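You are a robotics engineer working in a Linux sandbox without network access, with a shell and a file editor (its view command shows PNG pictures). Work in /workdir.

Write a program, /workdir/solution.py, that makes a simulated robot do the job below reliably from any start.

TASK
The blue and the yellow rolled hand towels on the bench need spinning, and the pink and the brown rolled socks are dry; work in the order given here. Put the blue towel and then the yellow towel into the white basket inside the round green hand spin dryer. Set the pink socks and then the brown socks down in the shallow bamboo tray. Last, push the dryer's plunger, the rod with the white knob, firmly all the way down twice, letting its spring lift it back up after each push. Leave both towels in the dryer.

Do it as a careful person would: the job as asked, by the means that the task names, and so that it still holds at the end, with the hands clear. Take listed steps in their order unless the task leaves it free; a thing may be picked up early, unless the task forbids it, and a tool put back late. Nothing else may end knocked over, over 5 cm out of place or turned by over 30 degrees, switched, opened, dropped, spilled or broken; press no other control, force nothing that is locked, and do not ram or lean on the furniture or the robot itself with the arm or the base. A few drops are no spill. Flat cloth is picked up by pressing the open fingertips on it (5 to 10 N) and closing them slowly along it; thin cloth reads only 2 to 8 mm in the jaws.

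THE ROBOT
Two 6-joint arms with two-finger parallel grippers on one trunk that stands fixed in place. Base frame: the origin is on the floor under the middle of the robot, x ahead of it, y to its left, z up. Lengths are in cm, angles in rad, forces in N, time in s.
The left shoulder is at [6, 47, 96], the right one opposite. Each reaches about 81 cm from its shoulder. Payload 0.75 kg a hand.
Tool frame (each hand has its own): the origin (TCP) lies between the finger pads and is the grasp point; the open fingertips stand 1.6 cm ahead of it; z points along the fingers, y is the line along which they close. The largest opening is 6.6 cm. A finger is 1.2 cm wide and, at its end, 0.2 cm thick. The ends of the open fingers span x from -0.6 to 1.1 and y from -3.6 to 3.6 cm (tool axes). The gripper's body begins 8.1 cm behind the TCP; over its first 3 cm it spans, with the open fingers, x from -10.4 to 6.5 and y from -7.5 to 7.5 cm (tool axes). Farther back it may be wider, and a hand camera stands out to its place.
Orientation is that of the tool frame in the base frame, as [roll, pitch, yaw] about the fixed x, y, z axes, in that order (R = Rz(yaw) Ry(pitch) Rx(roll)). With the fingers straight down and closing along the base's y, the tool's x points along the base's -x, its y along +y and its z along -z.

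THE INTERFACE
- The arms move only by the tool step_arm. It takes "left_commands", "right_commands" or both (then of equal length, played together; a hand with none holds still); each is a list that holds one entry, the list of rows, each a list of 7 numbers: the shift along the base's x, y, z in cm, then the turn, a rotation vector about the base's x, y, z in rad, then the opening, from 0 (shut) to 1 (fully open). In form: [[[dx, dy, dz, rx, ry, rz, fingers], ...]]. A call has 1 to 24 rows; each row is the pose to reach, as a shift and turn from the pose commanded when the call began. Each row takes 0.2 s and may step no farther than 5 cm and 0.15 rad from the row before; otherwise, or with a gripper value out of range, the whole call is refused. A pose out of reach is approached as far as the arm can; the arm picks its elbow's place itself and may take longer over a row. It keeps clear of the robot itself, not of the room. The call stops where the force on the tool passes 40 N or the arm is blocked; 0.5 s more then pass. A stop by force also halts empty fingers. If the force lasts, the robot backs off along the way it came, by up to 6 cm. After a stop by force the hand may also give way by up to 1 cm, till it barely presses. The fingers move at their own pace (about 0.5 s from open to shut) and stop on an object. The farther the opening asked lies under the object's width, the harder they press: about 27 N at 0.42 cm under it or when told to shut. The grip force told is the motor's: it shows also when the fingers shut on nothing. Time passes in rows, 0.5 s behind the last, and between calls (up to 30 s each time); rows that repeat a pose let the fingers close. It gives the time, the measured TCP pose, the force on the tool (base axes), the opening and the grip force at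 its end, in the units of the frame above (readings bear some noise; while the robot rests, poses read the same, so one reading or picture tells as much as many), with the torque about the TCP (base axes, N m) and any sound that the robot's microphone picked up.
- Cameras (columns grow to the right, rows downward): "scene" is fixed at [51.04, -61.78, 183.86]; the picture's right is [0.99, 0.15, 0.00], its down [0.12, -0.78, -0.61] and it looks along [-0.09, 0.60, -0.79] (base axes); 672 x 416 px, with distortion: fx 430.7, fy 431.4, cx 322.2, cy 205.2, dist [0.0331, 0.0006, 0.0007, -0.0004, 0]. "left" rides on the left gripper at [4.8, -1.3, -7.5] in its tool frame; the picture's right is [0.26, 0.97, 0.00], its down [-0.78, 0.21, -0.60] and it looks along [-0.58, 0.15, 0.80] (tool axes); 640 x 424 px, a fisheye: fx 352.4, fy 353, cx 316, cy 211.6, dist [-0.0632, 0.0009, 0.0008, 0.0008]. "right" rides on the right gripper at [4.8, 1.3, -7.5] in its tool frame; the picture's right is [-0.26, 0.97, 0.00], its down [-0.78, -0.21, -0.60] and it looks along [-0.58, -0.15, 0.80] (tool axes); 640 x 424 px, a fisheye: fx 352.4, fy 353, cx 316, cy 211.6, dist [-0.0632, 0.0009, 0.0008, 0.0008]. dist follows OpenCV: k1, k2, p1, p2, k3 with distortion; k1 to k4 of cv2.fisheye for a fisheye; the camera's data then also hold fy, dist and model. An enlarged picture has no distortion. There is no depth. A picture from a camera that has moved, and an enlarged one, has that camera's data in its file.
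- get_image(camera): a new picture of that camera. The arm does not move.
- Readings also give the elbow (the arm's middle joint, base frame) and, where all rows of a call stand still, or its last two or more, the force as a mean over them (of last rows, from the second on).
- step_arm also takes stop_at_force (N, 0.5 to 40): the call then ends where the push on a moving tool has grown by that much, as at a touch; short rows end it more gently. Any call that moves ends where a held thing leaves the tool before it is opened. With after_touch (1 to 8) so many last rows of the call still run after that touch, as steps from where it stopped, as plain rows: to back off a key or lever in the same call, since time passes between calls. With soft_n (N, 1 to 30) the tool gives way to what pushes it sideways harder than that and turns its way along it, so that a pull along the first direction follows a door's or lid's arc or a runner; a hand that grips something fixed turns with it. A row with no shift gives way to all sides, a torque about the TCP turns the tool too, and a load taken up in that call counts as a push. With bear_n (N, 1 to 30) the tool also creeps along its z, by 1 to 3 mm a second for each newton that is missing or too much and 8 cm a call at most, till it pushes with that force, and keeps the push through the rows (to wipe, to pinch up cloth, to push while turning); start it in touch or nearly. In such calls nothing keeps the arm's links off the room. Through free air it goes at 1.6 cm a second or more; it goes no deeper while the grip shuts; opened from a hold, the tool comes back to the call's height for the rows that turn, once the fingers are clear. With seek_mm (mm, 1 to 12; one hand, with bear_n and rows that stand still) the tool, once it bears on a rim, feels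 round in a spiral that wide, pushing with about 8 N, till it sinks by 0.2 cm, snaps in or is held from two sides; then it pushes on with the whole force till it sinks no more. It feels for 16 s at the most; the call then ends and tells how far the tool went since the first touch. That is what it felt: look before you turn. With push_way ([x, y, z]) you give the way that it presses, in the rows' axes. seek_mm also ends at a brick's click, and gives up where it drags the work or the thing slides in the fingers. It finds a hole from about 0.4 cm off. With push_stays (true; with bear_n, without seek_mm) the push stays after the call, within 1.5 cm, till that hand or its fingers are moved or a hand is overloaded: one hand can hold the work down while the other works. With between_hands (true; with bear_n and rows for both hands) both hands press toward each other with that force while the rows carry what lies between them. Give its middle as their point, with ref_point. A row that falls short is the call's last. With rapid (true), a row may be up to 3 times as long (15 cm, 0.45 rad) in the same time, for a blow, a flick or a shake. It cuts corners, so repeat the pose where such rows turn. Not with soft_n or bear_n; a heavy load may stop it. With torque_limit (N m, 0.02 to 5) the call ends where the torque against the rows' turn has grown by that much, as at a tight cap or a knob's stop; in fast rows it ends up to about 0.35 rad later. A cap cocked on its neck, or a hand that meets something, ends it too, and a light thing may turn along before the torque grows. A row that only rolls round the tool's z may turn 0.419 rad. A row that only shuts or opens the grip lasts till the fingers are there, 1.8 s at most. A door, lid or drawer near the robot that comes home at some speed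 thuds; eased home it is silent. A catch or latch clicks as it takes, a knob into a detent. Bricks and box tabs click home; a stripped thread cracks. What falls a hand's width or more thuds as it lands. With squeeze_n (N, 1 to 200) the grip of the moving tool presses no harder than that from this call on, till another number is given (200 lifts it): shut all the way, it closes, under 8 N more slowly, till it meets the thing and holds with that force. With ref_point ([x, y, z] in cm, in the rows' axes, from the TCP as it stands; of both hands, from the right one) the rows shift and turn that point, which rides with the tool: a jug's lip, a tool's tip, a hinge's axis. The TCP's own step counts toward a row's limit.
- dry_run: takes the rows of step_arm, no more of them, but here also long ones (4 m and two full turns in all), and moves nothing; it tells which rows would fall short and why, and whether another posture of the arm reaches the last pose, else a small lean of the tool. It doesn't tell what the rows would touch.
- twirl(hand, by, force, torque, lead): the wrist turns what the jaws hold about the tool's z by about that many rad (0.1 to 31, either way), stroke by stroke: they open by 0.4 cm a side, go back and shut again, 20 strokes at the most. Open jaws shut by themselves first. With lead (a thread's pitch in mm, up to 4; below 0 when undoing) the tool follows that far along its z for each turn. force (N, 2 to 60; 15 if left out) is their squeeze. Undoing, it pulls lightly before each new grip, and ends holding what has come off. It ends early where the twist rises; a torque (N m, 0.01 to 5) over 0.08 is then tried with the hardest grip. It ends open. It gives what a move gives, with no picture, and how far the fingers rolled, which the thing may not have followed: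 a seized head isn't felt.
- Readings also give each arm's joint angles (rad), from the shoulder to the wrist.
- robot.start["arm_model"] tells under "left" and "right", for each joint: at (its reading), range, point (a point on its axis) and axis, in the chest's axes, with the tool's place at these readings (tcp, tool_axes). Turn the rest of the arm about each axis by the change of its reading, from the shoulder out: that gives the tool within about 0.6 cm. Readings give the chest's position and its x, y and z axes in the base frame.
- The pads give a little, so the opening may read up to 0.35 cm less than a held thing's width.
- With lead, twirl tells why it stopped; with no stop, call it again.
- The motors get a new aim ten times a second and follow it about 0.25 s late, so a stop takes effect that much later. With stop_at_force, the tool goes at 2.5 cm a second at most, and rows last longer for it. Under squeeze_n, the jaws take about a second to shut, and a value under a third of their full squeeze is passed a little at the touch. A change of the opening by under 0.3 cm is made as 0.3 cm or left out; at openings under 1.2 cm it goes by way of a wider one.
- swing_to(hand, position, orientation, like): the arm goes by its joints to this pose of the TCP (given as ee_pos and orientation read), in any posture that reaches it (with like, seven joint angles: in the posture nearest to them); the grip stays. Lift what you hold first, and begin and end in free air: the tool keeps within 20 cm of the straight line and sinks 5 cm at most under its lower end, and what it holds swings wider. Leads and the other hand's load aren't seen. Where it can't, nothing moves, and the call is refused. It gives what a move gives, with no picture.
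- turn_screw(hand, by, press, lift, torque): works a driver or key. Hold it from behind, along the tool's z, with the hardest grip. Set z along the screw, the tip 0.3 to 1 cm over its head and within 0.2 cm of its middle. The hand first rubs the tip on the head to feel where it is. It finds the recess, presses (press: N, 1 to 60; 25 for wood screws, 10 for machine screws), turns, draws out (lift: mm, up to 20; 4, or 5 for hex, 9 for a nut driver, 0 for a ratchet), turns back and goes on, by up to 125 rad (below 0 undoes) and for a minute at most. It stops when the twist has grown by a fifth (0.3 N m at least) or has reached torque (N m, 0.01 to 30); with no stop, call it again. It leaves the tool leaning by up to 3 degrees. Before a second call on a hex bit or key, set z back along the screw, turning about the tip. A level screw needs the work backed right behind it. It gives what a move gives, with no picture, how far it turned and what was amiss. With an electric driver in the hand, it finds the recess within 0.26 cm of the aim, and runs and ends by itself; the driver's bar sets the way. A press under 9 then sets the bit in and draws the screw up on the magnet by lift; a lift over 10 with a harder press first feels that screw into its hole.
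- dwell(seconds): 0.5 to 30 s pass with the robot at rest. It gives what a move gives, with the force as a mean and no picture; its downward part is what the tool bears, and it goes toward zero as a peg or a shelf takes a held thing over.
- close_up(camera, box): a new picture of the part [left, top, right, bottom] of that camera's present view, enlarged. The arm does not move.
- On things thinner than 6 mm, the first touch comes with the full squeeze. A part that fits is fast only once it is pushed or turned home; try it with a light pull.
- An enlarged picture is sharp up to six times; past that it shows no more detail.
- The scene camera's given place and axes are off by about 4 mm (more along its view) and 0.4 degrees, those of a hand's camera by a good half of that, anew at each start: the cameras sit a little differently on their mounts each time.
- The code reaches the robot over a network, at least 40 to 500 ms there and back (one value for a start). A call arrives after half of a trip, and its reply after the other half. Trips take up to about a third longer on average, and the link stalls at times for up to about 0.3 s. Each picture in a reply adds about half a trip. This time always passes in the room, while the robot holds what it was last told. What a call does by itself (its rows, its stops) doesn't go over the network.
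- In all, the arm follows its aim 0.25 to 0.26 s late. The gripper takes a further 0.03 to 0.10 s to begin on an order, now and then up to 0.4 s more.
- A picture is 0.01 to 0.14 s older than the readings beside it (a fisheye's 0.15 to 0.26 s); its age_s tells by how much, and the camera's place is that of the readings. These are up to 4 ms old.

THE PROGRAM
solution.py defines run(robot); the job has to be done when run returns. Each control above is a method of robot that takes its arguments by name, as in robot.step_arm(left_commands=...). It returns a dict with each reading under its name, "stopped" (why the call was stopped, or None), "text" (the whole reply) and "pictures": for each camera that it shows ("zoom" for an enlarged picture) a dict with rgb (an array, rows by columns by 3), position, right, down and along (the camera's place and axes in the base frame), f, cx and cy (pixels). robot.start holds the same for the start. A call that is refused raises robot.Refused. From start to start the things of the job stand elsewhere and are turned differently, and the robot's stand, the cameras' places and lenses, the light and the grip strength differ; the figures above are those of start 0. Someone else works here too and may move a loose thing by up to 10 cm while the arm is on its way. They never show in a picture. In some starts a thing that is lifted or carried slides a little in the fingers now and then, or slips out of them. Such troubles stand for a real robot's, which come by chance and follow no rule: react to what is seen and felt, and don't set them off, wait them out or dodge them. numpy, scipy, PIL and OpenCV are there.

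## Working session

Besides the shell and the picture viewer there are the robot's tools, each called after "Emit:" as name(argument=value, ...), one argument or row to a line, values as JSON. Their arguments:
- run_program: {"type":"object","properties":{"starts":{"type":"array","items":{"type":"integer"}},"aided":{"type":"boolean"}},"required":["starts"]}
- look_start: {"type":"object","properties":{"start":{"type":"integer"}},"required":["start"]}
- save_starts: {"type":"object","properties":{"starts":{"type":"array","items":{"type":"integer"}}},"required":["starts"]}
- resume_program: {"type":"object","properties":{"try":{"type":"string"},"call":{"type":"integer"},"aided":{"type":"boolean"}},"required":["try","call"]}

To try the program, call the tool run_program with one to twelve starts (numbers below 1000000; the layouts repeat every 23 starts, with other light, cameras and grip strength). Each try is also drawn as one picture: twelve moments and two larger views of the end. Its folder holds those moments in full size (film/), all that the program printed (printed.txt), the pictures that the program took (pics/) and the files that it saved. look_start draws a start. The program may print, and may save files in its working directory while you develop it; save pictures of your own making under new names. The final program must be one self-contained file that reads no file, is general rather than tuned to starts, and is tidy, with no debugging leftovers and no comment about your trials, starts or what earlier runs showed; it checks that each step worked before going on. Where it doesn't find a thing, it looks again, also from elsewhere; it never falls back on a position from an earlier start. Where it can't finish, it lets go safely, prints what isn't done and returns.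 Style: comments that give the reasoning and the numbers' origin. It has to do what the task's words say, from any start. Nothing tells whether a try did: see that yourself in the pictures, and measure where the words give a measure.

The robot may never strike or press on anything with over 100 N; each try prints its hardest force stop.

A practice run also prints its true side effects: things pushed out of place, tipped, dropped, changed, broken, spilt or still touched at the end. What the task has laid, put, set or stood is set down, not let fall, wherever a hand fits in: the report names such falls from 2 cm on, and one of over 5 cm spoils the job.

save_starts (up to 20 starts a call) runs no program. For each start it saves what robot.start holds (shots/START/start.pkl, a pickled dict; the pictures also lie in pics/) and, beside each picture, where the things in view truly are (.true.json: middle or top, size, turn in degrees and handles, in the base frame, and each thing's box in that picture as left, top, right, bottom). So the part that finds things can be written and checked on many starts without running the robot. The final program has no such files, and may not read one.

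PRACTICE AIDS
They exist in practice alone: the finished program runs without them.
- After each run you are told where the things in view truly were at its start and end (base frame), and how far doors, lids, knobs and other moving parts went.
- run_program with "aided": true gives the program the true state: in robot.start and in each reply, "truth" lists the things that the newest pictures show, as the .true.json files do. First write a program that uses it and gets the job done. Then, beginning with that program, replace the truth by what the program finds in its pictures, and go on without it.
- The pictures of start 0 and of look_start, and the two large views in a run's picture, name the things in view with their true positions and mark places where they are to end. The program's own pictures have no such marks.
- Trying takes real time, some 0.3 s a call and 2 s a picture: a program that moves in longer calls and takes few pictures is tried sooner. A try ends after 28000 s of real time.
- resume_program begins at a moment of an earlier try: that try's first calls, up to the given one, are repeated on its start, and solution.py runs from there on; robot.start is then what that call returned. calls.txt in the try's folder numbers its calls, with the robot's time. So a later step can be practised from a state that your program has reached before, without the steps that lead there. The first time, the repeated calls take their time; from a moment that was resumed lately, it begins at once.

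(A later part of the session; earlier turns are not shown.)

```bash
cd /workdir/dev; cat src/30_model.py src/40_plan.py
```

```text
# ---------------------------------------------------------------- the arms' geometry

SIDES = ("left", "right")
OPENING, FINGERTIP = 6.6, 1.6
CAMERA = {"left": np.array([4.8, -1.3, -7.5]), "right": np.array([4.8, 1.3, -7.5])}      # in the tool frame
# Link lengths and joint ranges as robot.start["arm_model"] gives them. The upper arm is cranked
# by CRANK, so the elbow is straight at that angle; it is kept 0.22 rad short of straight.
SHOULDER = {"left": np.array([6.0, 47.0, 96.0]), "right": np.array([6.0, -47.0, 96.0])}
UPPER_ARM, FOREARM, WRIST_TO_TCP, CRANK = 30.59, 30.0, 19.97, 0.196
JOINT_LOW = np.array([-2.0, -1.2, CRANK + 0.22, -2.6, 0.25, -2.95])     # joint 5: clear of the wrist's singularity
JOINT_HIGH = np.array([2.0, 1.17, 2.6, 2.6, 2.12, 2.95])


def forward(side, joints):
    """The TCP, the tool's axes, the wrist and the elbow, for an array of joint angles."""
    q = np.moveaxis(np.asarray(joints, float), -1, 0)
    waist = about(2, q[0])
    elbow = SHOULDER[side] + UPPER_ARM * (waist @ about(1, q[1] + CRANK))[..., 2]
    forearm = waist @ about(1, q[1] + q[2]) @ about(2, q[3])
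    wrist = elbow + FOREARM * forearm[..., 2]
    axes = forearm @ about(1, q[4]) @ about(2, q[5])
    return wrist + WRIST_TO_TCP * axes[..., 2], axes, wrist, elbow


def inverse(side, position, axes):
    """Joint angles with the elbow up, and by how much (cm, or tenths of a rad) the pose is beyond the arm."""
    wrist = position - WRIST_TO_TCP * axes[..., 2] - SHOULDER[side]
    span = np.linalg.norm(wrist, axis=-1)
    bend = np.arccos(np.clip((span ** 2 - UPPER_ARM ** 2 - FOREARM ** 2) / (2 * UPPER_ARM * FOREARM), -1, 1))
    waist = bearing(wrist)
    shoulder = (np.arccos(wrist[..., 2] / span) - CRANK
                - np.arctan2(FOREARM * np.sin(bend), UPPER_ARM + FOREARM * np.cos(bend)))
    rest = np.swapaxes(about(2, waist) @ about(1, shoulder + bend + CRANK), -1, -2) @ axes
    joints = np.stack([waist, shoulder, bend + CRANK, np.arctan2(rest[..., 1, 2], rest[..., 0, 2]),
                       np.arccos(np.clip(rest[..., 2, 2], -1, 1)),
                       np.arctan2(rest[..., 2, 1], -rest[..., 2, 0])], -1)
    beyond = np.abs(joints - np.clip(joints, JOINT_LOW, JOINT_HIGH)).sum(-1)
    return joints, 10 * beyond + np.maximum(span - UPPER_ARM - FOREARM, 0)


def finger_spheres(width):
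    """Spheres (x, y, z, radius in the tool frame) that cover both fingers, measured from their outline."""
    one = np.array([[0.25, 0.1, 1.15, 0.5], [0.2, 0.3, 0.0, 0.8], [0.1, 0.5, -1.4, 1.1],
                    [-0.8, 0.8, -3.2, 1.1], [0.8, 0.8, -3.2, 1.1], [-1.6, 1.0, -5.3, 1.3], [1.6, 1.0, -5.3, 1.3]])
    one[:, 1] += width / 2
    return np.concatenate([one, one * [1, -1, 1, 1]])


def palm_spheres(side):
    """The same for the rail, the motors, the camera block (at -x) and the fisheye (at +x)."""
    rail = [[0, y, -8.2, 2.0] for y in (-6.0, -3.5, 3.5, 6.0)]
    return np.array(rail + [[0, 0, -9.8, 3.4], [0, 0, -12.5, 3.6], [0, 0, -15.5, 4.0],
                            [-4.8, 0, -12.0, 1.8], [-8.6, -0.9, -11.6, 2.5], [-8.6, 0.9, -11.6, 2.5],
                            [5.3, 1.4 if side == "right" else -1.4, -8.2, 1.4]])


class Body:
    """One arm as spheres: the roll that it holds (given in the tool frame), fingers, palm and links."""

    FOREARM_RADII = np.array([3.6, 3.5, 3.6, 4.0, 3.8, 3.2, 3.0, 3.0, 3.4, 4.0])    # from the wrist back

    def __init__(self, arm, width, load=None):
        self.side, self.shift, self.twist = arm.side, arm.shift, arm.twist
        held = np.zeros((0, 4)) if load is None else np.insert(
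            roll_spheres(load.centre, load.axis, load.radius, load.half), 3, load.radius, axis=1)
        hand = np.concatenate([held, finger_spheres(width), palm_spheres(arm.side)])
        self.local = hand[:, :3]
        self.radii = np.concatenate([hand[:, 3], self.FOREARM_RADII, [3.5, 3.5]]).astype(np.float32)
        # 0 for the roll, 1 for the fingers, 2 for the rest.
        self.part = np.searchsorted([len(held), len(held) + 14], np.arange(len(self.radii)), "right")

    def joints_for(self, position, axes):
        return inverse(self.side, position - self.shift, self.twist.T @ axes)

    def centres(self, joints):
        tcp, axes, _, elbow = forward(self.side, joints)
        tcp, axes, elbow = (tcp + self.shift)[..., None, :], self.twist @ axes, (elbow + self.shift)[..., None, :]
        wrist = tcp - WRIST_TO_TCP * axes[..., None, :, 2]
        return np.concatenate([
            tcp + self.local @ np.swapaxes(axes, -1, -2),
            wrist + (elbow - wrist) * np.linspace(0, 1, len(self.FOREARM_RADII))[:, None],
            elbow + (SHOULDER[self.side] - elbow) * np.array([[0.2], [0.4]])], -2).astype(np.float32)

    def crowding(self, joints, obstacles, room):
        """A cost for having less than the wanted `room`, and for folding the arm onto itself."""
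        centres = self.centres(joints)
        # The camera block stands 8.4 cm ahead of the wrist and 8.6 cm beside the tool's axis.
        bend, roll = joints[..., 4], joints[..., 5]
        block_to_forearm = np.sqrt(np.maximum(
            8.4 ** 2 + 8.6 ** 2 - np.maximum(-8.4 * np.cos(bend) - 8.6 * np.sin(bend) * np.cos(roll), 0) ** 2, 0))
        hand_to_waist = np.linalg.norm((centres[..., :len(self.local), :] - SHOULDER[self.side])[..., :2], axis=-1)
        return (sum(lack(gaps, wanted[self.part], weight)
                    for gaps, wanted, weight in zip(obstacles.gaps(centres, self.radii), room, (1, 2, 4)))
                + 3 * np.maximum(7.5 - block_to_forearm, 0) ** 2 + np.maximum(16 - hand_to_waist.min(-1), 0) ** 2)

    def cost_at(self, position, axes, obstacles, room):
        joints, excess = self.joints_for(position, axes)
        # With a nearly straight elbow the arm follows its aim poorly and reads large forces.
        return 30 * excess + 10 * np.maximum(0.8 - joints[..., 2], 0) ** 2 + self.crowding(joints, obstacles, room)


def roll_spheres(centre, axis, radius, half):
    """The centres of five spheres of the roll's own radius."""
    return centre[..., None, :] + axis[..., None, :] * (half - radius / 2) * np.linspace(-1, 1, 5)[:, None]


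def sphere_distance(points, centres, radii):
    """Each point's distance from the nearest of these spheres."""
    squares = ((points ** 2).sum(-1)[..., None] + (centres ** 2).sum(-1)[..., None, :]
               - 2 * points @ np.swapaxes(centres, -1, -2))
    return (np.sqrt(np.maximum(squares, 0)) - radii).min(-1)


def lack(gaps, wanted, weight):
    """The cost of the worst gap: mild for a tight one, steep for an overlap."""
    return weight * np.maximum(wanted - gaps, 0).max(-1) ** 2 + 15 * np.maximum(np.minimum(wanted, 0) - gaps, 0).max(-1)


class Obstacles:
    """What an arm has to keep clear of, as distances from its spheres."""

    def __init__(self, tub, plunger_bearing, tray, rolls, other_arm=None, knob=True):
        self.tub, self.tray, self.rolls, self.other_arm, self.knob = tub[:2], tray, rolls, other_arm, knob
        self.outward = heading(plunger_bearing)[:2]
        # The appliances stand behind the things of the job, so nothing reaches far past these.
        self.back = max([tub[0] + TUB_RADIUS, tray[0] + TRAY_HALF[1]] + [r.centre[0] for r in rolls]) + 12

    def gaps(self, points, radii):
        """Each sphere's distance from the rigid things, from the light ones, and from the floor under it."""
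        x, y, z = points[..., 0] - self.tub[0], points[..., 1] - self.tub[1], points[..., 2]
        r = np.hypot(x, y)
        taper = (BASKET_RADIUS - BASKET_FLOOR_RADIUS) / (BASKET_TOP - BASKET_FLOOR)
        inner = BASKET_FLOOR_RADIUS + taper * (np.minimum(z, BASKET_TOP) - BASKET_FLOOR) - 0.2
        rigid = np.minimum(corner_distance(np.maximum(inner - r, r - TUB_RADIUS), z - BASKET_TOP),
                           corner_distance(np.abs(r - TUB_RADIUS + 0.3) - 0.3, z - TUB_TOP))
        along, across = x * self.outward[0] + y * self.outward[1], y * self.outward[0] - x * self.outward[1]
        from_rod = np.hypot(along - PLUNGER_OFFSET, across)
        rigid = np.minimum(rigid, corner_distance(from_rod - 1.3 * HOUSING_HALF, z - HOUSING_TOP))
        if self.knob:
            rigid = np.minimum(rigid, corner_distance(from_rod - KNOB_RADIUS, z - KNOB_TOP))
        # The drain spout stands 4.4 cm out of the tub's foot, opposite the plunger.
        spout = corner_distance(np.hypot(along + 15, across) - 2.3, z - BENCH_Z - 4)
        rigid = np.minimum(rigid, self.back - points[..., 0])
        if self.other_arm is not None:
            rigid = np.minimum(rigid, sphere_distance(points, *self.other_arm))
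        in_tray = np.abs((points[..., :2] - self.tray[:2]) @ about(2, self.tray[2])[:2, :2]) - TRAY_HALF
        from_edge = corner_distance(in_tray[..., 0], in_tray[..., 1])
        light = np.minimum(spout, corner_distance(np.abs(from_edge + 0.3) - 0.3, z - TRAY_TOP))
        for roll in self.rolls:
            light = np.minimum(light, roll.distance(points))
        floor = np.where(r < TUB_RADIUS, BASKET_FLOOR, np.where(from_edge < 0, TRAY_FLOOR, BENCH_Z))
        return rigid - radii, light - radii, z - floor - radii


# ---------------------------------------------------------------- planning

# The room wanted from rigid things, light things and the floor (rows) for the held roll, the fingers
# and the rest of the arm (columns). The soft arm stops within 1 cm of its aim and trails by 2 cm on the way.
WORKING_ROOM = np.array([[1.2, 1.2, 3.0], [1.5, 1.0, 1.5], [-9.0, 0.5, 2.0]], np.float32)
GRASPING_ROOM = np.array([[1.2, 1.2, 3.0], [1.5, 1.0, 1.5], [-9.0, 0.4, 1.2]], np.float32)
HOVERING_ROOM = np.array([[2.5, 3.0, 3.0], [2.5, 2.5, 3.0], [3.0, 3.0, 3.0]], np.float32)
TRAVELLING_ROOM = np.array([[3.5, 4.0, 4.0], [3.0, 3.0, 3.0], [3.0, 3.0, 3.0]], np.float32)
LOOKING_ROOM = np.array([[7.0] * 3, [8.0] * 3, [15.0] * 3], np.float32)
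HOPELESS = 30.0         # a plan's cost from which it is out of reach or runs into something
RELAY_COST = 4.0        # laying a roll down on the way is worth avoiding at the price of a slightly awkward grasp
RANDOM = np.random.default_rng(0)


def minimise(cost, bounds, near=None, count=4000):
    """A random search that narrows around its best samples; `cost` takes one array for each variable.
    With `near`, an earlier plan is only adjusted."""
    low, high = np.array(bounds, float).T
    size = high - low
    if near is None:
        # A third of the samples are drawn toward the middle of the bounds, where the plain solutions lie.
        pull = np.minimum(RANDOM.uniform(0, 3, (count, 1)), 1)
        samples = (low + high) / 2 + pull * size * RANDOM.uniform(-0.5, 0.5, (count, len(low)))
    else:
        samples = np.clip(near + size * 0.04 * RANDOM.normal(size=(300, len(low))), low, high)
        samples[0] = near

    def costs_of(values):
        return cost(*values.T) + (0 if near is None else 30 * (((values - near) / size) ** 2).sum(1))

    costs = costs_of(samples)
    for spread in 0.1 * 0.68 ** np.arange(0 if near is None else 3, 9):
        best = np.argsort(costs)[:16]
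        fresh = np.clip(np.repeat(samples[best], 20, 0) + size * spread * RANDOM.normal(size=(320, len(low))), low, high)
        samples, costs = np.concatenate([samples[best], fresh]), np.concatenate([costs[best], costs_of(fresh)])
    return samples[costs.argmin()], costs.min()


def beyond(value, limit):
    return np.maximum(np.abs(value) - limit, 0)


def drawn_back(position, axes, distance):
    return position - np.asarray(distance)[..., None] * axes[..., 2], axes


class Hold(namedtuple("Hold", "offset rise pitch")):
    """How a roll sits in the fingers: the TCP's offset along its axis and rise above it, and the tool's pitch."""

    def tool_pose(self, centre, frame, lean):
        """The TCP and axes for a roll that runs along the frame's x, with the hand leaning about the roll."""
        frame = frame @ about(0, np.pi + lean)
        offset, rise = np.asarray(self.offset)[..., None], np.asarray(self.rise)[..., None]
        return centre + offset * frame[..., 0] - rise * frame[..., 2], frame @ about(1, self.pitch)

    def load(self, colour):
        """The roll in the tool frame."""
        back = about(1, -self.pitch)
        return Cylinder(back @ [-self.offset, 0, self.rise], back[:, 0], *ROLL_SIZE[colour])


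def plan_view(arm, target, tub, obstacles, tried=()):
    """A pose from which the hand's camera looks steeply at a point, from none of the directions tried."""
    body = arm.body()

    def sight(azimuth, slant):
        return about(2, azimuth) @ about(1, np.pi - slant)

    def pose(azimuth, slant, spin, distance):
        # The fingers leave the picture free around the line 0.45 rad from the tool's z.
        frame = sight(azimuth, slant)
        axes = frame @ about(2, spin) @ about(1, 0.45)
        return target - np.asarray(distance)[..., None] * frame[..., 2] - axes @ CAMERA[arm.side], axes

    def cost(azimuth, slant, spin, distance):
        position, axes = pose(azimuth, slant, spin, distance)
        rays = sight(azimuth, slant)[..., 2]
        total = body.cost_at(position, axes, obstacles, LOOKING_ROOM) + 3 * slant ** 2 + ((distance - 34) / 8) ** 2
        total += 0.3 * ((body.joints_for(position, axes)[0] - arm.joints) ** 2).sum(1)
        if tub.distance(target) > 0:
            behind_tub = tub.distance(target - rays[:, None] * np.arange(8, 40, 4)[:, None]).min(1)
            total += 0.2 * np.maximum(7 - behind_tub, 0) ** 2
        return total + sum(20 * np.maximum(0.6 - np.linalg.norm(rays - ray, axis=1), 0) for ray in tried)

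    values, total = minimise(cost, [(-3.5, 3.5), (0, 1.1), (-3.5, 3.5), (26, 55)])
    return SimpleNamespace(cost=total, pose=pose(*values), ray=sight(*values[:2])[:, 2])


class Grasping:
    """Ways to grasp a lying roll that runs along the bearing `way`."""

    def __init__(self, arm, radius, obstacles):
        self.body, self.obstacles, self.slack = Body(arm, OPENING), obstacles, OPENING / 2 - radius - 0.25

    def poses(self, centre, way, skew, lean, offset, rise, pitch):
        """The poses with the roll squeezed, with the open fingers round it, and over it.

        A leaning hand keeps its lower finger close to the roll, since the bench leaves that finger no other room.
        """
        position, axes = Hold(0, rise, pitch).tool_pose(centre + np.asarray(offset)[..., None] * heading(way),
                                                        about(2, way + skew), lean)
        aside = self.slack * np.clip((np.abs(lean) - 0.25) / 0.4, 0, 1) * np.sign(axes[..., 2, 1])
        around = position + np.asarray(aside)[..., None] * axes[..., 1], axes
        return (position, axes), around, drawn_back(*around, np.minimum(8 / np.abs(axes[..., 2, 2]), 10))

    def cost(self, centre, way, skew, lean, offset, rise, pitch):
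        """Best is an upright hand, square to the roll and at its middle."""
        _, around, hover = self.poses(centre, way, skew, lean, offset, rise, pitch)
        return (self.body.cost_at(*around, self.obstacles, GRASPING_ROOM) + self.body.cost_at(*hover, self.obstacles, WORKING_ROOM)
                + 4 * lean ** 2 + 1.5 * pitch ** 2 + 20 * skew ** 2 + 3 * (rise - 0.2) ** 2 + 0.15 * offset ** 2)


def plan_grasp(arm, roll, obstacles, way, near=None):
    """A grasp across the lying roll, with the tool's x roughly along the bearing `way`."""
    grasping, reach = Grasping(arm, roll.radius, obstacles), roll.half - 1.5
    way = bearing(roll.axis * np.sign(roll.axis @ heading(way)))
    values, total = minimise(lambda *values: grasping.cost(roll.centre, way, *values),
                             [(-0.45, 0.45), (-1.2, 1.2), (-reach, reach), (0, 1.7), (-1.3, 1.3)], near)
    shut, pose, hover = grasping.poses(roll.centre, way, *values)
    hold = Hold(*values[2:])
    clear = roll.radius / max(np.cos(hold.pitch), 0.6) + FINGERTIP + 0.8 - hold.rise
    return SimpleNamespace(cost=total, values=values, way=way, hold=hold,
                           shut=shut, pose=pose, poised=drawn_back(*pose, clear), hover=hover)


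def release_width(colour):
    """Wide enough to free the roll; a wider hand has less room in the basket."""
    return min(2 * ROLL_SIZE[colour][0] + 1.0, OPENING)


class Laying:
    """Ways to lay a held roll down at (x, y) from a point of a floor.

    The pitch may differ somewhat from the hold's: the roll pivots in the soft pinch as its lower end lands.
    """

    def __init__(self, arm, colour, hold, origin, obstacles):
        self.body, self.hold, self.obstacles = Body(arm, release_width(colour)), hold, obstacles
        self.radius, self.half = ROLL_SIZE[colour]
        self.origin = origin + UP * self.radius

    def centre(self, x, y):
        return self.origin + np.stack([x, y, 0 * x], -1)

    def poses(self, x, y, yaw, lean, pitch):
        position, axes = self.hold._replace(pitch=pitch).tool_pose(self.centre(x, y) + UP * 0.3, about(2, yaw), lean)
        return (position, axes), (position + UP * 4, axes)

    def cost(self, x, y, yaw, lean, pitch):
        down, above = self.poses(x, y, yaw, lean, pitch)
        rigid, light, _ = self.obstacles.gaps(roll_spheres(self.centre(x, y), heading(yaw), self.radius, self.half),
                                              self.radius)
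        pivoting = pitch - self.hold.pitch
        return (self.body.cost_at(*down, self.obstacles, WORKING_ROOM) + 30 * self.body.joints_for(*above)[1]
                + lack(rigid, 1.2, 1) + lack(light, 1.5, 2) + 2 * lean ** 2 + 5 * pivoting ** 2 + 30 * beyond(pivoting, 0.45))

    def best(self, cost, reach, further_bounds, near, count):
        """The plan of least `cost`, which takes the five variables above and further ones."""
        values, total = minimise(cost, [(-reach, reach), (-reach, reach), (-3.5, 3.5), (-0.6, 0.6), (-1.0, 1.0),
                                        *further_bounds], near, count)
        down, above = self.poses(*values[:5])
        return SimpleNamespace(cost=total, values=values, pose=down, above=above,
                               roll=Cylinder(self.centre(*values[:2]), heading(values[2]), self.radius, self.half))


def plan_release(arm, colour, hold, site, obstacles, near=None):
    """Where and how to lay a held roll down within a site; the first of a pair leaves a place beside it."""
    laying = Laying(arm, colour, hold, site.middle, obstacles)

    def cost(x, y, yaw, lean, pitch, next_lean):
        total = laying.cost(x, y, yaw, lean, pitch)
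        if site.empty:
            across = y * np.cos(yaw) - x * np.sin(yaw)
            beside = laying.cost(x + 2 * across * np.sin(yaw), y - 2 * across * np.cos(yaw), yaw, next_lean, pitch)
            total = (total + beside) / 2 + 4 * np.maximum(laying.radius + 1.1 - np.abs(across), 0) ** 2
        return total + 0.02 * (x ** 2 + y ** 2)

    return laying.best(cost, site.reach, [(-0.6, 0.6)], near, 4000)


def plan_relay(giver, taker, colour, hold, site, obstacles, near=None):
    """Where on the bench one hand can lay a held roll down so that the `taker` gets a good grasp on it."""
    laying = Laying(giver, colour, hold, site.middle, obstacles)
    grasping = Grasping(taker, laying.radius, obstacles)

    def cost(x, y, yaw, lean, pitch, flip, taker_lean, offset, taker_pitch):
        centre = laying.centre(x, y)
        total = (laying.cost(x, y, yaw, lean, pitch)
                 + grasping.cost(centre, yaw + np.pi * (flip > 0), 0, taker_lean, offset, 0.2, taker_pitch))
        # The roll may land a little off, and a steeply pitched hand has little room in the basket.
        light = obstacles.gaps(roll_spheres(centre, heading(yaw), laying.radius, laying.half), laying.radius)[1]
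        return total + lack(light, 3.0, 0.5) + 6 * beyond(taker_pitch, 0.5) ** 2

    return laying.best(cost, site.reach, [(-1, 1), (-0.6, 0.6), (-3, 3), (-1.0, 1.0)], near, 12000)


def plan_entry(arm, release, height, obstacles):
    """A pose at about this height over the place of release, turned as little from it as the reach allows."""
    body = arm.body()

    def pose(x, y, z, rx, ry):
        return (np.stack([x, y, z], -1) + [*release.pose[0][:2], height],
                about(0, rx) @ about(1, ry) @ release.pose[1])

    def cost(x, y, z, rx, ry):
        return (body.cost_at(*pose(x, y, z, rx, ry), obstacles, HOVERING_ROOM)
                + 0.05 * (x ** 2 + y ** 2) + 0.2 * z ** 2 + 5 * (rx ** 2 + ry ** 2))

    return pose(*minimise(cost, [(-8, 8), (-8, 8), (-2, 5), (-0.9, 0.9), (-0.9, 0.9)], count=1000)[0])


def plan_push(arm, knob_top, obstacles):
    """The tool's axes for pushing the knob down with both fingertips, which have to be level for that."""
    body = Body(arm, 1.5)

    def axes_for(yaw, pitch):
        return about(2, yaw) @ about(0, np.pi) @ about(1, pitch)

    def cost(yaw, pitch):
        axes = axes_for(yaw, pitch)
        total = sum(body.cost_at(*drawn_back(knob_top + UP * height, axes, FINGERTIP), obstacles, WORKING_ROOM)
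                    for height in (5, -PLUNGER_TRAVEL))
        joints = body.joints_for(*drawn_back(knob_top, axes, FINGERTIP))[0]
        return total + 6 * pitch ** 2 + 0.1 * ((joints - arm.joints) ** 2).sum(1)

    values, total = minimise(cost, [(-3.5, 3.5), (-0.9, 0.9)], count=1000)
    return SimpleNamespace(cost=total, axes=axes_for(*values))


def plan_route(body, start, goal, obstacles):
    """Joint angles along a short curve that keeps clear of things, and the deepest overlap on it.

    The curve is the straight one in the joints, bent at its first and its last third.
    """
    def curve(bends, count):
        t = np.linspace(0, 1, count)[:, None]
        return np.clip(start + (goal - start) * t + 6.75 * t * (1 - t) * (
            bends[..., None, :6] * (1 - t) + bends[..., None, 6:] * t),
            np.minimum(JOINT_LOW, start), np.maximum(JOINT_HIGH, start))

    def cost(*bends):
        joints = curve(np.stack(bends, -1), 16)
        steps = np.diff(joints, axis=1)
        lengths = (np.linalg.norm(np.diff(forward(body.side, joints)[0], axis=1), axis=-1)
                   + 5 * np.linalg.norm(steps, axis=-1))
        crowding = body.crowding(joints[:, 1:] - steps / 2, obstacles, TRAVELLING_ROOM)
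        return (lengths * (0.25 + crowding)).sum(1) + 3 * (np.stack(bends, -1) ** 2).sum(1)

    bends = np.zeros(12)
    if body.crowding(curve(bends, 30), obstacles, TRAVELLING_ROOM).max() > 0.3:
        limits = np.array([0.3, 0.5, 0.6, 0.4, 0.6, 0.4] * 2)
        bends = minimise(cost, np.stack([-limits, limits], 1), count=1000)[0]
    joints = curve(bends, 60)
    gaps = np.min(obstacles.gaps(body.centres(joints), body.radii), axis=(0, 2))
    return joints, max(min(gaps[0], gaps[-1], 0) - gaps.min(), 0)
```

```bash
cd /workdir/dev; cat src/50_arm.py; cat tail.py
```

```text
# ---------------------------------------------------------------- moving

class Setback(Exception):
    """A step didn't work out; the job looks again and tries anew."""


class Link:
    """The robot and its latest readings."""

    def __init__(self, robot):
        self.robot, self.readings = robot, robot.start

    def call(self, control, **arguments):
        try:
            reply = getattr(self.robot, control)(**arguments)
        except self.robot.Refused as refusal:
            raise Setback(f"{control} was refused: {refusal}") from None
        if "left_width" in reply:
            self.readings = reply
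        return reply


# By how much each joint stays behind its command in the way that it moves; fitted to readings in free air.
FRICTION_LAG = np.array([0.0033, 0.018, 0.0075, 0.005, 0.0055, 0.003])
SQUEEZE = 18.0          # holds a roll of 40 g many times over, and leaves it round enough to lie as it is laid


def sag(side, joints):
    """What the command needs on top of the joint angles to carry the arm's weight; from the same fit."""
    reach = np.linalg.norm((forward(side, joints)[2] - SHOULDER[side])[:2])
    return np.array([0, -0.0005 * reach, -0.0056, 0, 0, 0])


class Arm:
    """One arm. Poses are true ones: `shift` and `twist`, found with its camera, lead there from the readings."""

    def __init__(self, link, side):
        self.link, self.side = link, side
        self.shift, self.twist = np.zeros(3), np.eye(3)
        self.home = self.joints
        self.aim = self.home + sag(side, self.home)
        self.way = np.zeros(6)                  # for each joint, -1 to 1: the way that it last moved
        self.opening = self.width
        self.colour = self.hold = None          # the roll in the fingers

    @property
    def joints(self):
        # The third reading belongs to no joint, and the left arm counts its rolling joints the other way.
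        mirror = -1 if self.side == "left" else 1
        return np.delete(self.link.readings[f"{self.side}_joint angles"], 2) * [mirror, 1, 1, mirror, 1, mirror]

    @property
    def width(self):
        return self.link.readings[f"{self.side}_width"]

    @property
    def pose(self):
        position, axes, _, _ = forward(self.side, self.joints)
        return position + self.shift, self.twist @ axes

    @property
    def at_home(self):
        return np.abs(self.joints - self.home).max() < 0.1

    def body(self):
        return Body(self, self.width, self.hold.load(self.colour) if self.colour else None)

    def send(self, aims, **options):
        """Command these joint angles, one in each row."""
        for rows in np.array_split(aims, -(-len(aims) // 23)):
            start, start_axes, _, _ = forward(self.side, self.aim)
            positions, axes, _, _ = forward(self.side, rows)
            commands = np.column_stack([positions - start, turn_between(start_axes, axes),
                                        np.full(len(rows), min(self.opening / OPENING, 1.0))])
            stopped = self.link.call("step_arm", **{f"{self.side}_commands": [commands.tolist()]}, **options)["stopped"]
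            self.aim = self.joints if stopped else rows[-1]
            if stopped:
                raise Setback(stopped)

    def follow(self, path, pace):
        """Go along finely spaced joint angles at `pace` cm a row, aiming ahead by what the soft joints lag."""
        unexplained = self.aim - self.joints - sag(self.side, self.joints) - FRICTION_LAG * self.way
        aims = [self.aim]
        for before, joints in zip(path, path[1:]):
            self.way = np.clip(self.way + (joints - before) / 0.003, -1, 1)
            # What the lag had beyond its model is taken to hold nearby only.
            fading = np.exp(-((joints - path[0]) ** 2).sum())
            aims.append(joints + sag(self.side, joints) + FRICTION_LAG * self.way + fading * unexplained)
        aims = np.clip(aims, JOINT_LOW - 0.1, JOINT_HIGH + [0.1, 0.05, 0.1, 0.1, 0.07, 0.1])
        positions, axes, _, _ = forward(self.side, aims)
        rows = np.append(0, np.cumsum(np.maximum(np.linalg.norm(np.diff(positions, axis=0), axis=1) / pace,
                                                 np.linalg.norm(turn_between(axes[:-1], axes[1:]), axis=1) / 0.13)))
        marks = np.linspace(0, rows[-1], int(rows[-1]) + 2)[1:]
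        self.send(np.column_stack([np.interp(marks, rows, angles) for angles in aims.T]))

    def travel(self, goal, obstacles, pace=3.5):
        """Go to these joint angles round what is in the way."""
        path, overlap = plan_route(self.body(), self.joints, goal, obstacles)
        if overlap > 0.8:
            raise Setback(f"the {self.side} arm has no free way")
        self.follow(path, pace)

    def joints_at(self, pose):
        joints, excess = self.body().joints_for(*pose)
        if excess.max() > 2:
            raise Setback(f"the {self.side} arm can't reach there")
        return np.clip(joints, JOINT_LOW, JOINT_HIGH)

    def travel_to(self, pose, obstacles, pace=3.5):
        self.travel(self.joints_at(pose), obstacles, pace)

    def move_to(self, pose, pace=1.5):
        """Go straight to a pose nearby."""
        (start, start_axes), (position, axes) = self.pose, pose
        t = np.linspace(0, 1, 12)[:, None]
        path = self.joints_at((start + t * (position - start), turn(t * turn_between(start_axes, axes)) @ start_axes))
        path[0] = self.joints
        self.follow(path, pace)

    def settle_at(self, pose, within):
        """Go straight there, and make up for what the joints' friction has left."""
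        for _ in range(3):
            self.move_to(pose, 1.2)
            if np.linalg.norm(self.pose[0] - pose[0]) < within:
                return True
        return False

    def press_down(self, distance, pace):
        """Lower the command evenly, whatever the hand meets."""
        position, axes, _, _ = forward(self.side, self.aim)
        drops = np.linspace(0, distance, int(np.ceil(distance / pace)) + 1)[1:, None]
        self.send(inverse(self.side, position - UP * drops, axes)[0])

    def set_fingers(self, opening):
        self.opening = opening
        self.send(self.aim[None], squeeze_n=SQUEEZE)



# ---- DEV RECORDER
import pickle as _pk, time as _tm, traceback as _tb
_LOG=[]; _J=[None]
def _save(kind,x):
    with open('rec2.pkl','ab') as f: _pk.dump((kind,x),f)
_call=Link.call
def _rec(self,control,**a):
    r=_call(self,control,**a); j=_J[0]
    e=dict(control=control,args=a if control!='step_arm' else {k:(len(v[0]) if 'commands' in k else v) for k,v in a.items()},n=len(_LOG)+1,
           stack=[f.name for f in _tb.extract_stack()[:-1] if f.name not in('send','follow','persist','work','run','<module>','_run','call')][-5:],
           readings={k:v for k,v in self.readings.items() if k not in('pictures','text','truth','arm_model')},truth=r.get('truth'),stopped=r['stopped'])
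    if 'pictures' in r and r['pictures']:
        k,p=next(iter(r['pictures'].items())); p=dict(p); p['png']=cv2.imencode('.png',p.pop('rgb'))[1]; e['pic']=p
    if j: e['state']=dict(arms=[dict(shift=x.shift,twist=x.twist,aim=x.aim,colour=x.colour,hold=x.hold and tuple(x.hold),pose=x.pose) for x in j.arms],
        rolls={c:(x.centre,x.axis) for c,x in j.bench.rolls.items()},unsure=set(j.bench.unsure),tub=j.bench.tub and j.bench.tub.centre,tray=j.bench.tray,plunger=j.bench.plunger_bearing)
    _LOG.append(e); _save('L',e); return r
Link.call=_rec
_init=Job.__init__
def _i(self,robot): _init(self,robot); _J[0]=self
Job.__init__=_i
_NOTES=[]
def _note(name,f):
    def g(*a,**k):
        r=f(*a,**k); _NOTES.append((len(_LOG),name,{k:v for k,v in vars(r).items() if k not in('roll','hold')}|({'hold':tuple(r.hold)} if hasattr(r,'hold') else {}))); _save('N',_NOTES[-1]); return r
    return g
plan_grasp,plan_release,plan_relay,plan_push,plan_view=[_note(f.__name__,f) for f in (plan_grasp,plan_release,plan_relay,plan_push,plan_view)]
_print=print
def print(*a): _print(f'[{len(_LOG)}]',*[str(x)[:170] for x in a],flush=True)
_run=run
def run(robot):
    _save('T',robot.start.get('truth')); _run(robot)
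```

```bash
cd /workdir/dev; cat src/60_job.py
```

```text
# ---------------------------------------------------------------- what is known about the bench

TOWELS, SOCKS = ("blue", "yellow"), ("pink", "brown")
# How far a hand may truly be from where it is thought to be: x, y, z, and turns about them.
# At first this includes the scene camera's error, since all places are kept in that camera's terms.
FIRST_DOUBT = np.array([1.5, 1.5, 0.5, 0.06, 0.06, 0.06])
NEW_POSTURE_DOUBT = np.array([0.7, 0.7, 0.4, 0.04, 0.04, 0.04])
SAME_POSTURE_DOUBT = np.array([0.3, 0.3, 0.2, 0.015, 0.015, 0.015])
BEARINGS = np.radians(np.arange(360.0))
CLEAR_SHARE = 0.6       # with less of a roll in view, its place along its axis is unsure
CLEAR_TRAY = 0.72       # the tray's edges score 0.8 and more, the bench's grain 0.65 at most


def apart(first, second):
    return np.linalg.norm((first - second)[:2])


class Bench:
    """Where the things are, kept up to date from the pictures."""

    def __init__(self, link, arms):
        self.link, self.arms = link, arms
        self.overview = self.tub = self.tray = self.between = None
        self.plunger_votes = np.zeros(len(BEARINGS))
        self.rolls, self.unsure = {}, set(ROLL_SIZE)
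        self.checked_arms = set()

    @property
    def plunger_bearing(self):
        return BEARINGS[self.plunger_votes.argmax()]

    @property
    def knob_top(self):
        return np.append(self.tub.centre[:2], KNOB_TOP) + PLUNGER_OFFSET * heading(self.plunger_bearing)

    @property
    def tray_middle(self):
        return np.append(self.tray[:2], TRAY_FLOOR)

    @property
    def basket_middle(self):
        return np.append(self.tub.centre[:2], BASKET_FLOOR)

    def loose_colours(self):
        return [colour for colour in ROLL_SIZE if all(arm.colour != colour for arm in self.arms)]

    def obstacles(self, arm=None, without=None, knob=True):
        """What stands in the way; with an arm given, the other arm too unless it is at home."""
        others = [other for other in self.arms if arm not in (None, other) and not other.at_home]
        spheres = (others[0].body().centres(others[0].joints), others[0].body().radii) if others else None
        # A finger may brush a roll that lies in the basket or the tray, so such a roll counts as thinner.
        rolls = [Cylinder(roll.centre, roll.axis, roll.radius - 0.7 * self.in_place(colour), roll.half)
                 for colour, roll in self.rolls.items() if colour in self.loose_colours() and colour != without]
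        return Obstacles(self.tub.centre, self.plunger_bearing, self.tray, rolls, spheres, knob)

    def in_place(self, colour):
        if colour in self.unsure or colour not in self.loose_colours():
            return False
        roll = self.rolls[colour]
        if colour in TOWELS:
            return apart(roll.centre, self.tub.centre) < BASKET_FLOOR_RADIUS
        ends = roll.centre + np.outer([1, -1], roll.half * roll.axis) - self.tray_middle
        return bool((np.abs(ends @ about(2, self.tray[2]))[:, :2] < TRAY_HALF - 0.3).all())

    def site(self, colour):
        """Where this roll belongs."""
        pair, middle, reach = (TOWELS, self.basket_middle, 5.5) if colour in TOWELS else (SOCKS, self.tray_middle, 6.5)
        return SimpleNamespace(middle=middle, reach=reach, empty=not any(map(self.in_place, pair)),
                               entry=TUB_TOP + 5 if colour in TOWELS else TRAY_TOP + 10)

    def note_free_stretch(self):
        """The bench between tub and tray. It starts 4 cm before the tub's axis, well behind the front edge."""
        middle = np.array([self.tub.centre[0] + 8, (self.tub.centre[1] + self.tray[1]) / 2, BENCH_Z])
        self.between = SimpleNamespace(middle=middle, reach=12, empty=False, entry=BENCH_Z + 11)

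    def scene_picture(self, middle=None, span=0):
        """A new picture from the fixed camera; enlarged to a square of the bench, if one is given."""
        if middle is None:
            self.overview = Picture(self.link.call("get_image", camera="scene")["pictures"]["scene"])
            return self.overview
        corners = self.overview.project(middle + span * np.array([[1, 1, 0], [1, -1, 0], [-1, 1, 0], [-1, -1, 0]]))
        box = np.concatenate([corners.min(0), corners.max(0)]).clip(0, np.tile(self.overview.size, 2))
        return Picture(self.link.call("close_up", camera="scene", box=box.round().tolist())["pictures"]["zoom"])

    def hand_picture(self, arm):
        picture = Picture(self.link.call("get_image", camera=arm.side)["pictures"][arm.side])
        position, axes, _, _ = forward(arm.side, arm.joints)
        picture.hide_fingers(position, axes, arm.width)
        picture.shift(position, arm.shift, Rotation.from_matrix(arm.twist).as_rotvec())
        return picture

    def note_tub(self, picture):
        tub, share = find_tub(picture)
        if tub is not None and (self.tub is None or (share > 0.4 and apart(tub.centre, self.tub.centre) > 2)):
            self.unsure.update(colour for colour in TOWELS if self.in_place(colour))
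            self.tub, self.plunger_votes = tub, 0.3 * self.plunger_votes
            self.note_plunger(picture)

    def note_plunger(self, picture):
        self.plunger_votes += np.maximum(plunger_agreement(picture, self.tub, BEARINGS), 0) ** 2

    def note_tray(self, picture, middle, span):
        tray, strength = find_tray(picture, middle, span, 0.25 if span < 30 else 0.35)
        if strength > CLEAR_TRAY:
            if self.tray is not None and apart(tray, self.tray) > 2.5:
                self.unsure.update(colour for colour in SOCKS if self.in_place(colour))
            self.tray = tray
        return strength > CLEAR_TRAY

    def sight_rolls(self, picture):
        """The rolls in a picture, without poor sightings that contradict what is known."""
        sightings = {}
        for colour in self.loose_colours():
            known = self.rolls.get(colour)
            seen = find_roll(picture, colour, self.tub, known)
            if seen and (colour in self.unsure or seen.share > CLEAR_SHARE or apart(seen.roll.centre, known.centre) < 3):
                sightings[colour] = seen
        return sightings

    def note_rolls(self, picture, sightings, placed):
        for colour in self.loose_colours():
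            if colour in placed:
                self.rolls[colour] = placed[colour]
                if sightings[colour].share > CLEAR_SHARE:
                    self.unsure.discard(colour)
            elif colour not in sightings and colour not in self.unsure:
                body = self.rolls[colour]
                if picture.sample(picture.masks["wood"], roll_spheres(body.centre, body.axis, 3, body.half)).all():
                    self.unsure.add(colour)

    def glance(self):
        """Check with the scene camera whether someone has moved anything."""
        picture = self.scene_picture((self.basket_middle + self.tray_middle) / 2, 42)
        self.note_tub(picture)
        sightings = self.sight_rolls(picture)
        # A hand's camera measures better, so only what is new is taken from this one.
        self.note_rolls(picture, sightings, {
            colour: seen.roll for colour, seen in sightings.items()
            if colour in self.unsure or apart(seen.roll.centre, self.rolls[colour].centre) > 3})
        return picture

    def look(self, arm, doubt=NEW_POSTURE_DOUBT):
        """Take a hand's picture, correct the hand's pose and the rolls' places by it, and tell which were seen."""
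        if arm not in self.checked_arms:
            doubt = FIRST_DOUBT
        elif doubt is NEW_POSTURE_DOUBT:
            arm.shift = arm.shift * [1, 1, 0.5]         # the height's error is mostly the posture's own
        picture, pivot = self.hand_picture(arm), arm.pose[0]
        sightings = self.sight_rolls(picture)
        marks = {colour: roll for colour, roll in self.rolls.items() if colour not in self.unsure}
        offset, twist, placed = register(picture, pivot, self.tub, marks, sightings, doubt)
        arm.shift, arm.twist = arm.shift + offset, turn(twist) @ arm.twist
        self.checked_arms.add(arm)
        picture.shift(pivot, offset, twist)
        self.note_rolls(picture, sightings, placed)
        return picture, set(sightings)


# ---------------------------------------------------------------- the job

ATTEMPTS = 7
# In cm a row. The basket is geared to about 11 rad/s for each cm/s of the plunger: this gives some 300 turns
# a minute, and from 400 on the towels would climb its wall.
PUSH_PACE = 0.6


class Job:
    def __init__(self, robot):
        self.link = Link(robot)
        self.arms = [Arm(self.link, side) for side in SIDES]
        self.bench = Bench(self.link, self.arms)
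        self.views = []             # what was looked at lately, and along which ray
        self.pushes = 0
        # The arm that best lays the present roll in its place, and the cost of passing the roll to it.
        self.taker, self.relay_cost, self.relayed = None, RELAY_COST, np.inf

    def other(self, arm):
        return self.arms[1 - self.arms.index(arm)]

    def holder(self):
        return next((arm for arm in self.arms if arm.colour), None)

    def go_home(self, arm):
        if not arm.at_home:
            arm.travel(arm.home, self.bench.obstacles(arm))

    def travel(self, arm, pose):
        """Bring a hand to a pose, with the other arm out of the way."""
        self.go_home(self.other(arm))
        if not arm.colour:
            arm.opening = OPENING
        arm.travel_to(pose, self.bench.obstacles(arm))

    def inspect(self, target, arm=None):
        """Look at a place from above, with the given arm or the better placed one, from a new direction."""
        tried = [ray for place, ray in self.views if apart(place, target) < 8]
        arm, view = min(((arm, plan_view(arm, target, self.bench.tub, self.bench.obstacles(), tried))
                         for arm in ([arm] if arm else self.arms)), key=lambda option: option[1].cost)
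        self.views.append((target, view.ray))
        self.travel(arm, view.pose)
        return self.bench.look(arm)[0]

    def survey(self):
        """Find the dryer and the tray; if the scene camera doesn't show them, the hands look round."""
        bench, everywhere = self.bench, np.array([50.0, 15.0, BENCH_Z])

        def pictures():
            yield bench.scene_picture()
            yield bench.scene_picture(everywhere, 50)
            # At their home height the hands pass over all that stands on the bench.
            for swing in (0.0, 0.5, 0.9, 0.0):
                for arm in self.arms:
                    inward = np.array([-swing * np.sign(SHOULDER[arm.side][1]), 0, 0, 0, 0, 0])
                    arm.follow(np.linspace(arm.joints, arm.home + inward, 20), 3.5)
                    yield bench.hand_picture(arm)
                yield bench.scene_picture(everywhere, 50)

        for picture in pictures():
            bench.note_tub(picture)
            if bench.tray is None:
                bench.note_tray(picture, everywhere, 45)
            if bench.tub is not None and bench.tray is not None:
                bench.note_plunger(bench.glance())
                bench.note_free_stretch()
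                return
        raise Setback("the dryer or the tray is nowhere to be seen")

    def locate(self, colour):
        """Make sure of a roll's place: by the scene camera, else from above its last place and all over the bench."""
        bench = self.bench
        bench.glance()
        between = bench.between.middle
        places = [None, None, between, bench.basket_middle, None, bench.tray_middle - [15, 0, 0],
                  between + [15, 0, 0], None, between - [15, 0, 0]]
        for place in places:
            if colour not in bench.unsure:
                return
            if place is not None or colour in bench.rolls:
                self.inspect(bench.rolls[colour].centre if place is None else place)
        if colour in bench.unsure:
            raise Setback(f"the {colour} roll is nowhere to be seen")

    def check_in(self, arm):
        """Before an arm first goes near anything, its camera finds out where the hand truly is."""
        if arm not in self.bench.checked_arms:
            tub, tray = self.bench.basket_middle, self.bench.tray_middle
            target = tub + UP * 10 if arm.side == "right" else (tub + 2 * tray) / 3 - [8, 0, 0]
            self.bench.note_plunger(self.inspect(target, arm))

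    def laying_cost(self, arm, colour, hold=Hold(0.0, 0.2, 0.0)):
        """What it would cost this arm to lay the roll down where it belongs."""
        return plan_release(arm, colour, hold, self.bench.site(colour), self.bench.obstacles(without=colour)).cost

    def choose_grasp(self, colour):
        """The arm and grasp that bring the roll to its place best, if need be by way of a second grasp."""
        roll, obstacles = self.bench.rolls[colour], self.bench.obstacles(without=colour)
        laying = {arm: self.laying_cost(arm, colour) for arm in self.arms}
        self.taker = min(laying, key=laying.get)
        self.relayed = self.relay_cost + laying[self.taker]
        grasps = [(arm, plan_grasp(arm, roll, obstacles, bearing(roll.axis) + flip))
                  for arm in self.arms if np.linalg.norm(roll.centre - SHOULDER[arm.side]) < 85 for flip in (0, np.pi)]
        best, least = None, np.inf
        for arm, grasp in sorted(grasps, key=lambda option: option[1].cost):
            if grasp.cost < HOPELESS and grasp.cost + laying[self.taker] < least:
                direct = self.laying_cost(arm, colour, grasp.hold) if laying[arm] < self.relayed else np.inf
                if grasp.cost + min(direct, self.relayed) < least:
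                    best, least = (arm, grasp), grasp.cost + min(direct, self.relayed)
        if best is None or laying[self.taker] > HOPELESS:
            raise Setback(f"no hand can bring the {colour} roll to its place")
        return best

    def pick(self, colour):
        bench = self.bench
        arm, grasp = self.choose_grasp(colour)
        if arm not in bench.checked_arms:
            self.check_in(arm)
            return self.pick(colour)
        self.travel(arm, grasp.hover)
        # The hand looks from there and again with its fingertips 1 cm from the roll, until two looks agree.
        for looks in range(5):
            before = bench.rolls[colour]
            if colour not in bench.look(arm, SAME_POSTURE_DOUBT if looks else NEW_POSTURE_DOUBT)[1]:
                bench.unsure.add(colour)
                raise Setback(f"the {colour} roll is no longer there")
            roll = bench.rolls[colour]
            grasp = plan_grasp(arm, roll, bench.obstacles(without=colour), grasp.way, grasp.values)
            if apart(roll.centre, before.centre) > 3 or abs(roll.axis @ before.axis) < 0.9 or grasp.cost > HOPELESS:
                raise Setback(f"the {colour} roll lies otherwise than planned")
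            if looks and apart(roll.centre, before.centre) < 0.6:
                break
            arm.move_to(grasp.poised)
        else:
            raise Setback(f"the {colour} roll doesn't lie still")
        if apart(arm.pose[0], grasp.poised[0]) > 0.6:
            arm.move_to(grasp.poised)
        if not arm.settle_at(grasp.pose, 0.5) and np.linalg.norm(arm.pose[0] - grasp.pose[0]) > 1.2:
            raise Setback(f"the fingers don't get round the {colour} roll")
        if np.linalg.norm(grasp.shut[0] - grasp.pose[0]) > 0.4:
            # Sprung lightly against the bench, the lower finger stays there while the upper one comes down.
            arm.move_to(grasp.shut)
        arm.colour, arm.hold = colour, grasp.hold
        arm.set_fingers(0.0)
        self.check_hold(arm)
        arm.move_to(grasp.hover, 2.0)
        self.check_hold(arm)

    def check_hold(self, arm):
        """Squeezed, a roll keeps a third of its width at least; empty fingers shut all the way."""
        if arm.colour and arm.width < 0.2 * ROLL_SIZE[arm.colour][0]:
            colour, arm.colour = arm.colour, None
            self.bench.rolls[colour] = lying_roll(colour, arm.pose[0], bearing(arm.pose[1][:, 0]))
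            self.bench.unsure.add(colour)
            raise Setback(f"the {colour} roll isn't in the fingers")

    def lay_down(self, arm, release):
        """Lower the held roll onto its floor, open there, and rise clear of it."""
        colour = arm.colour
        if release.cost > HOPELESS:
            raise Setback(f"the place for the {colour} roll isn't free")
        arm.travel_to(release.above, self.bench.obstacles(arm), 2.0)
        self.check_hold(arm)
        if not arm.settle_at(release.pose, 0.6) and arm.pose[0][2] > release.pose[0][2] + 1.5:
            raise Setback(f"something is in the {colour} roll's way")
        arm.set_fingers(release_width(colour))
        arm.colour, self.bench.rolls[colour] = None, release.roll
        arm.move_to(release.above)

    def put_down(self, arm):
        """Lay the held roll where it belongs; where this grasp is too awkward for that, on the bench for a new one."""
        bench, colour = self.bench, arm.colour
        site = bench.site(colour)
        release = plan_release(arm, colour, arm.hold, site, bench.obstacles())
        if release.cost > min(self.relayed, HOPELESS):
            relay = plan_relay(arm, self.taker, colour, arm.hold, bench.between, bench.obstacles())
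            if relay.cost < HOPELESS and self.relayed + relay.cost < release.cost:
                self.travel(arm, plan_entry(arm, relay, bench.between.entry, bench.obstacles()))
                bench.glance()
                bench.look(arm)
                self.lay_down(arm, plan_relay(arm, self.taker, colour, arm.hold, bench.between, bench.obstacles(), relay.values))
                self.relay_cost *= 4
                return
        if release.cost > HOPELESS:
            raise Setback(f"the {arm.side} hand can't lay the {colour} roll down")
        self.travel(arm, plan_entry(arm, release, site.entry, bench.obstacles()))
        picture = bench.glance()
        if colour in SOCKS:
            bench.note_tray(picture, site.middle, 24)
        bench.look(arm)
        if apart(bench.site(colour).middle, site.middle) > 3:
            raise Setback(f"the {colour} roll's place has been moved")
        self.lay_down(arm, plan_release(arm, colour, arm.hold, bench.site(colour), bench.obstacles(), release.values))
        bench.unsure.add(colour)
        if colour in TOWELS:
            arm.travel_to(plan_entry(arm, release, site.entry, bench.obstacles()), bench.obstacles(arm), 2.5)
        picture = self.inspect(site.middle, arm)
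        if colour in SOCKS:
            bench.note_tray(picture, site.middle, 24)

    def deliver(self, colour):
        """Carry a roll from wherever it is until it is seen in its place."""
        bench = self.bench
        for _ in range(4):
            if not self.holder():
                self.locate(colour)
                if bench.in_place(colour):
                    return
                if colour in SOCKS:
                    bench.note_tray(bench.scene_picture(bench.tray_middle, 26), bench.tray_middle, 24)
                self.pick(colour)
            self.put_down(self.holder())
        raise Setback(f"the {colour} roll doesn't stay in its place")

    def find_knob(self, arm):
        """The knob's top as the hand's camera sees it; it has to be all the way up."""
        picture, _ = self.bench.look(arm)
        line = np.arange(-4, 4.1, 0.25)
        places = self.bench.knob_top + np.stack(np.meshgrid(line, line, [0.0, -2.5, -5.0]), -1).reshape(-1, 3)
        scores = knob_agreement(picture, places)
        top = peak(places, scores)
        if scores.max() < 0.4 or top[2] < KNOB_TOP - 1.5:
            raise Setback("the plunger's knob isn't seen at its rest")
        return np.append(top[:2], KNOB_TOP)

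    def push_down(self, arm, top, axes):
        """One stroke: down until the plunger's stop halts the hand."""
        touching = drawn_back(top, axes, FINGERTIP)[0]
        arm.set_fingers(1.5)
        arm.settle_at((touching + UP * 1.2, axes), 0.5)
        depth = touching[2] - arm.pose[0][2]
        # The spring holds the soft arm back by 1 to 2 cm, so the first stretch ends short of the stop.
        step = PLUNGER_TRAVEL - depth
        for _ in range(12):
            try:
                arm.press_down(step, PUSH_PACE)
            except Setback:
                # A stop by force lets the hand give way, so it is judged by the depth before it.
                if depth + step > PLUNGER_TRAVEL - 0.8 and step < 1.5:
                    return
                break
            before, depth = depth, touching[2] - arm.pose[0][2]
            if depth - before < 0.35 * step and depth > PLUNGER_TRAVEL - 1.2:
                return
            if depth > PLUNGER_TRAVEL + 1.5:
                break
            # Each further 0.5 cm of command is about 5 N more, and is followed unless the stop is reached.
            step = max(PLUNGER_TRAVEL - 0.5 - depth, 0.5)
        raise Setback("the plunger wasn't pushed to its stop")

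    def pump(self):
        bench = self.bench
        bench.glance()
        arm, plan = min(((arm, plan_push(arm, bench.knob_top, bench.obstacles(knob=False))) for arm in self.arms),
                        key=lambda option: option[1].cost)
        if plan.cost > HOPELESS:
            raise Setback("no hand reaches the plunger")
        self.check_in(arm)
        self.travel(arm, drawn_back(bench.knob_top + UP * 5, plan.axes, FINGERTIP))
        top = self.find_knob(arm)
        while self.pushes < 2:
            self.push_down(arm, top, plan.axes)
            self.pushes += 1
            arm.settle_at(drawn_back(top + UP * 5, plan.axes, FINGERTIP), 1.5)
            arm.set_fingers(OPENING)
            top = self.find_knob(arm)

    def recover(self):
        """After a setback: learn whether a held roll is still there, and draw the hands back from what they are near."""
        holder = self.holder()
        for arm in sorted(self.arms, key=lambda arm: arm is holder):
            try:
                arm.set_fingers(0.0 if arm.colour else max(arm.opening, 5.2))
                self.check_hold(arm)
            except Setback as setback:
                print(setback)
            body = arm.body()
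            if self.bench.tub is not None and self.bench.tray is not None and not arm.at_home:
                obstacles = self.bench.obstacles(arm)
                ways_out = [arm.pose, drawn_back(*arm.pose, 5), (arm.pose[0] + UP * 5, arm.pose[1])]
                arm.move_to(min(ways_out, key=lambda pose: body.cost_at(*pose, obstacles, HOVERING_ROOM)))

    def persist(self, step, *arguments):
        """Try a step again until it works; tell whether it did."""
        self.views, self.relay_cost = [], RELAY_COST
        for attempt in range(ATTEMPTS):
            try:
                if attempt:
                    self.recover()
                step(*arguments)
                return True
            except Setback as setback:
                print(f"{step.__name__} {' '.join(arguments)}: {setback}")
        return False

    def withdraw(self):
        """Lay down on the bench whatever is still held, and bring both hands home."""
        bench, arm = self.bench, self.holder()
        if arm:
            self.go_home(self.other(arm))
            self.lay_down(arm, plan_release(arm, arm.colour, arm.hold, bench.between, bench.obstacles()))
        for arm in self.arms:
            self.go_home(arm)

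    def work(self):
        """Do the steps in their order, and give the first one that failed."""
        if not self.persist(self.survey):
            return "anything: the dryer or the tray wasn't found"
        # The second round costs nothing unless a roll has been moved since it was put away.
        for colour in 2 * (*TOWELS, *SOCKS):
            if not self.bench.in_place(colour) and not self.persist(self.deliver, colour):
                return f"putting the {colour} roll away, and all that follows it"
        if not self.persist(self.pump):
            return f"the plunger's two pushes ({self.pushes} made)"
        return None


def run(robot):
    job = Job(robot)
    undone = job.work()
    if job.bench.tub is not None and job.bench.tray is not None:
        job.persist(job.withdraw)
    print(f"Not done: {undone}." if undone else "Done.")
```

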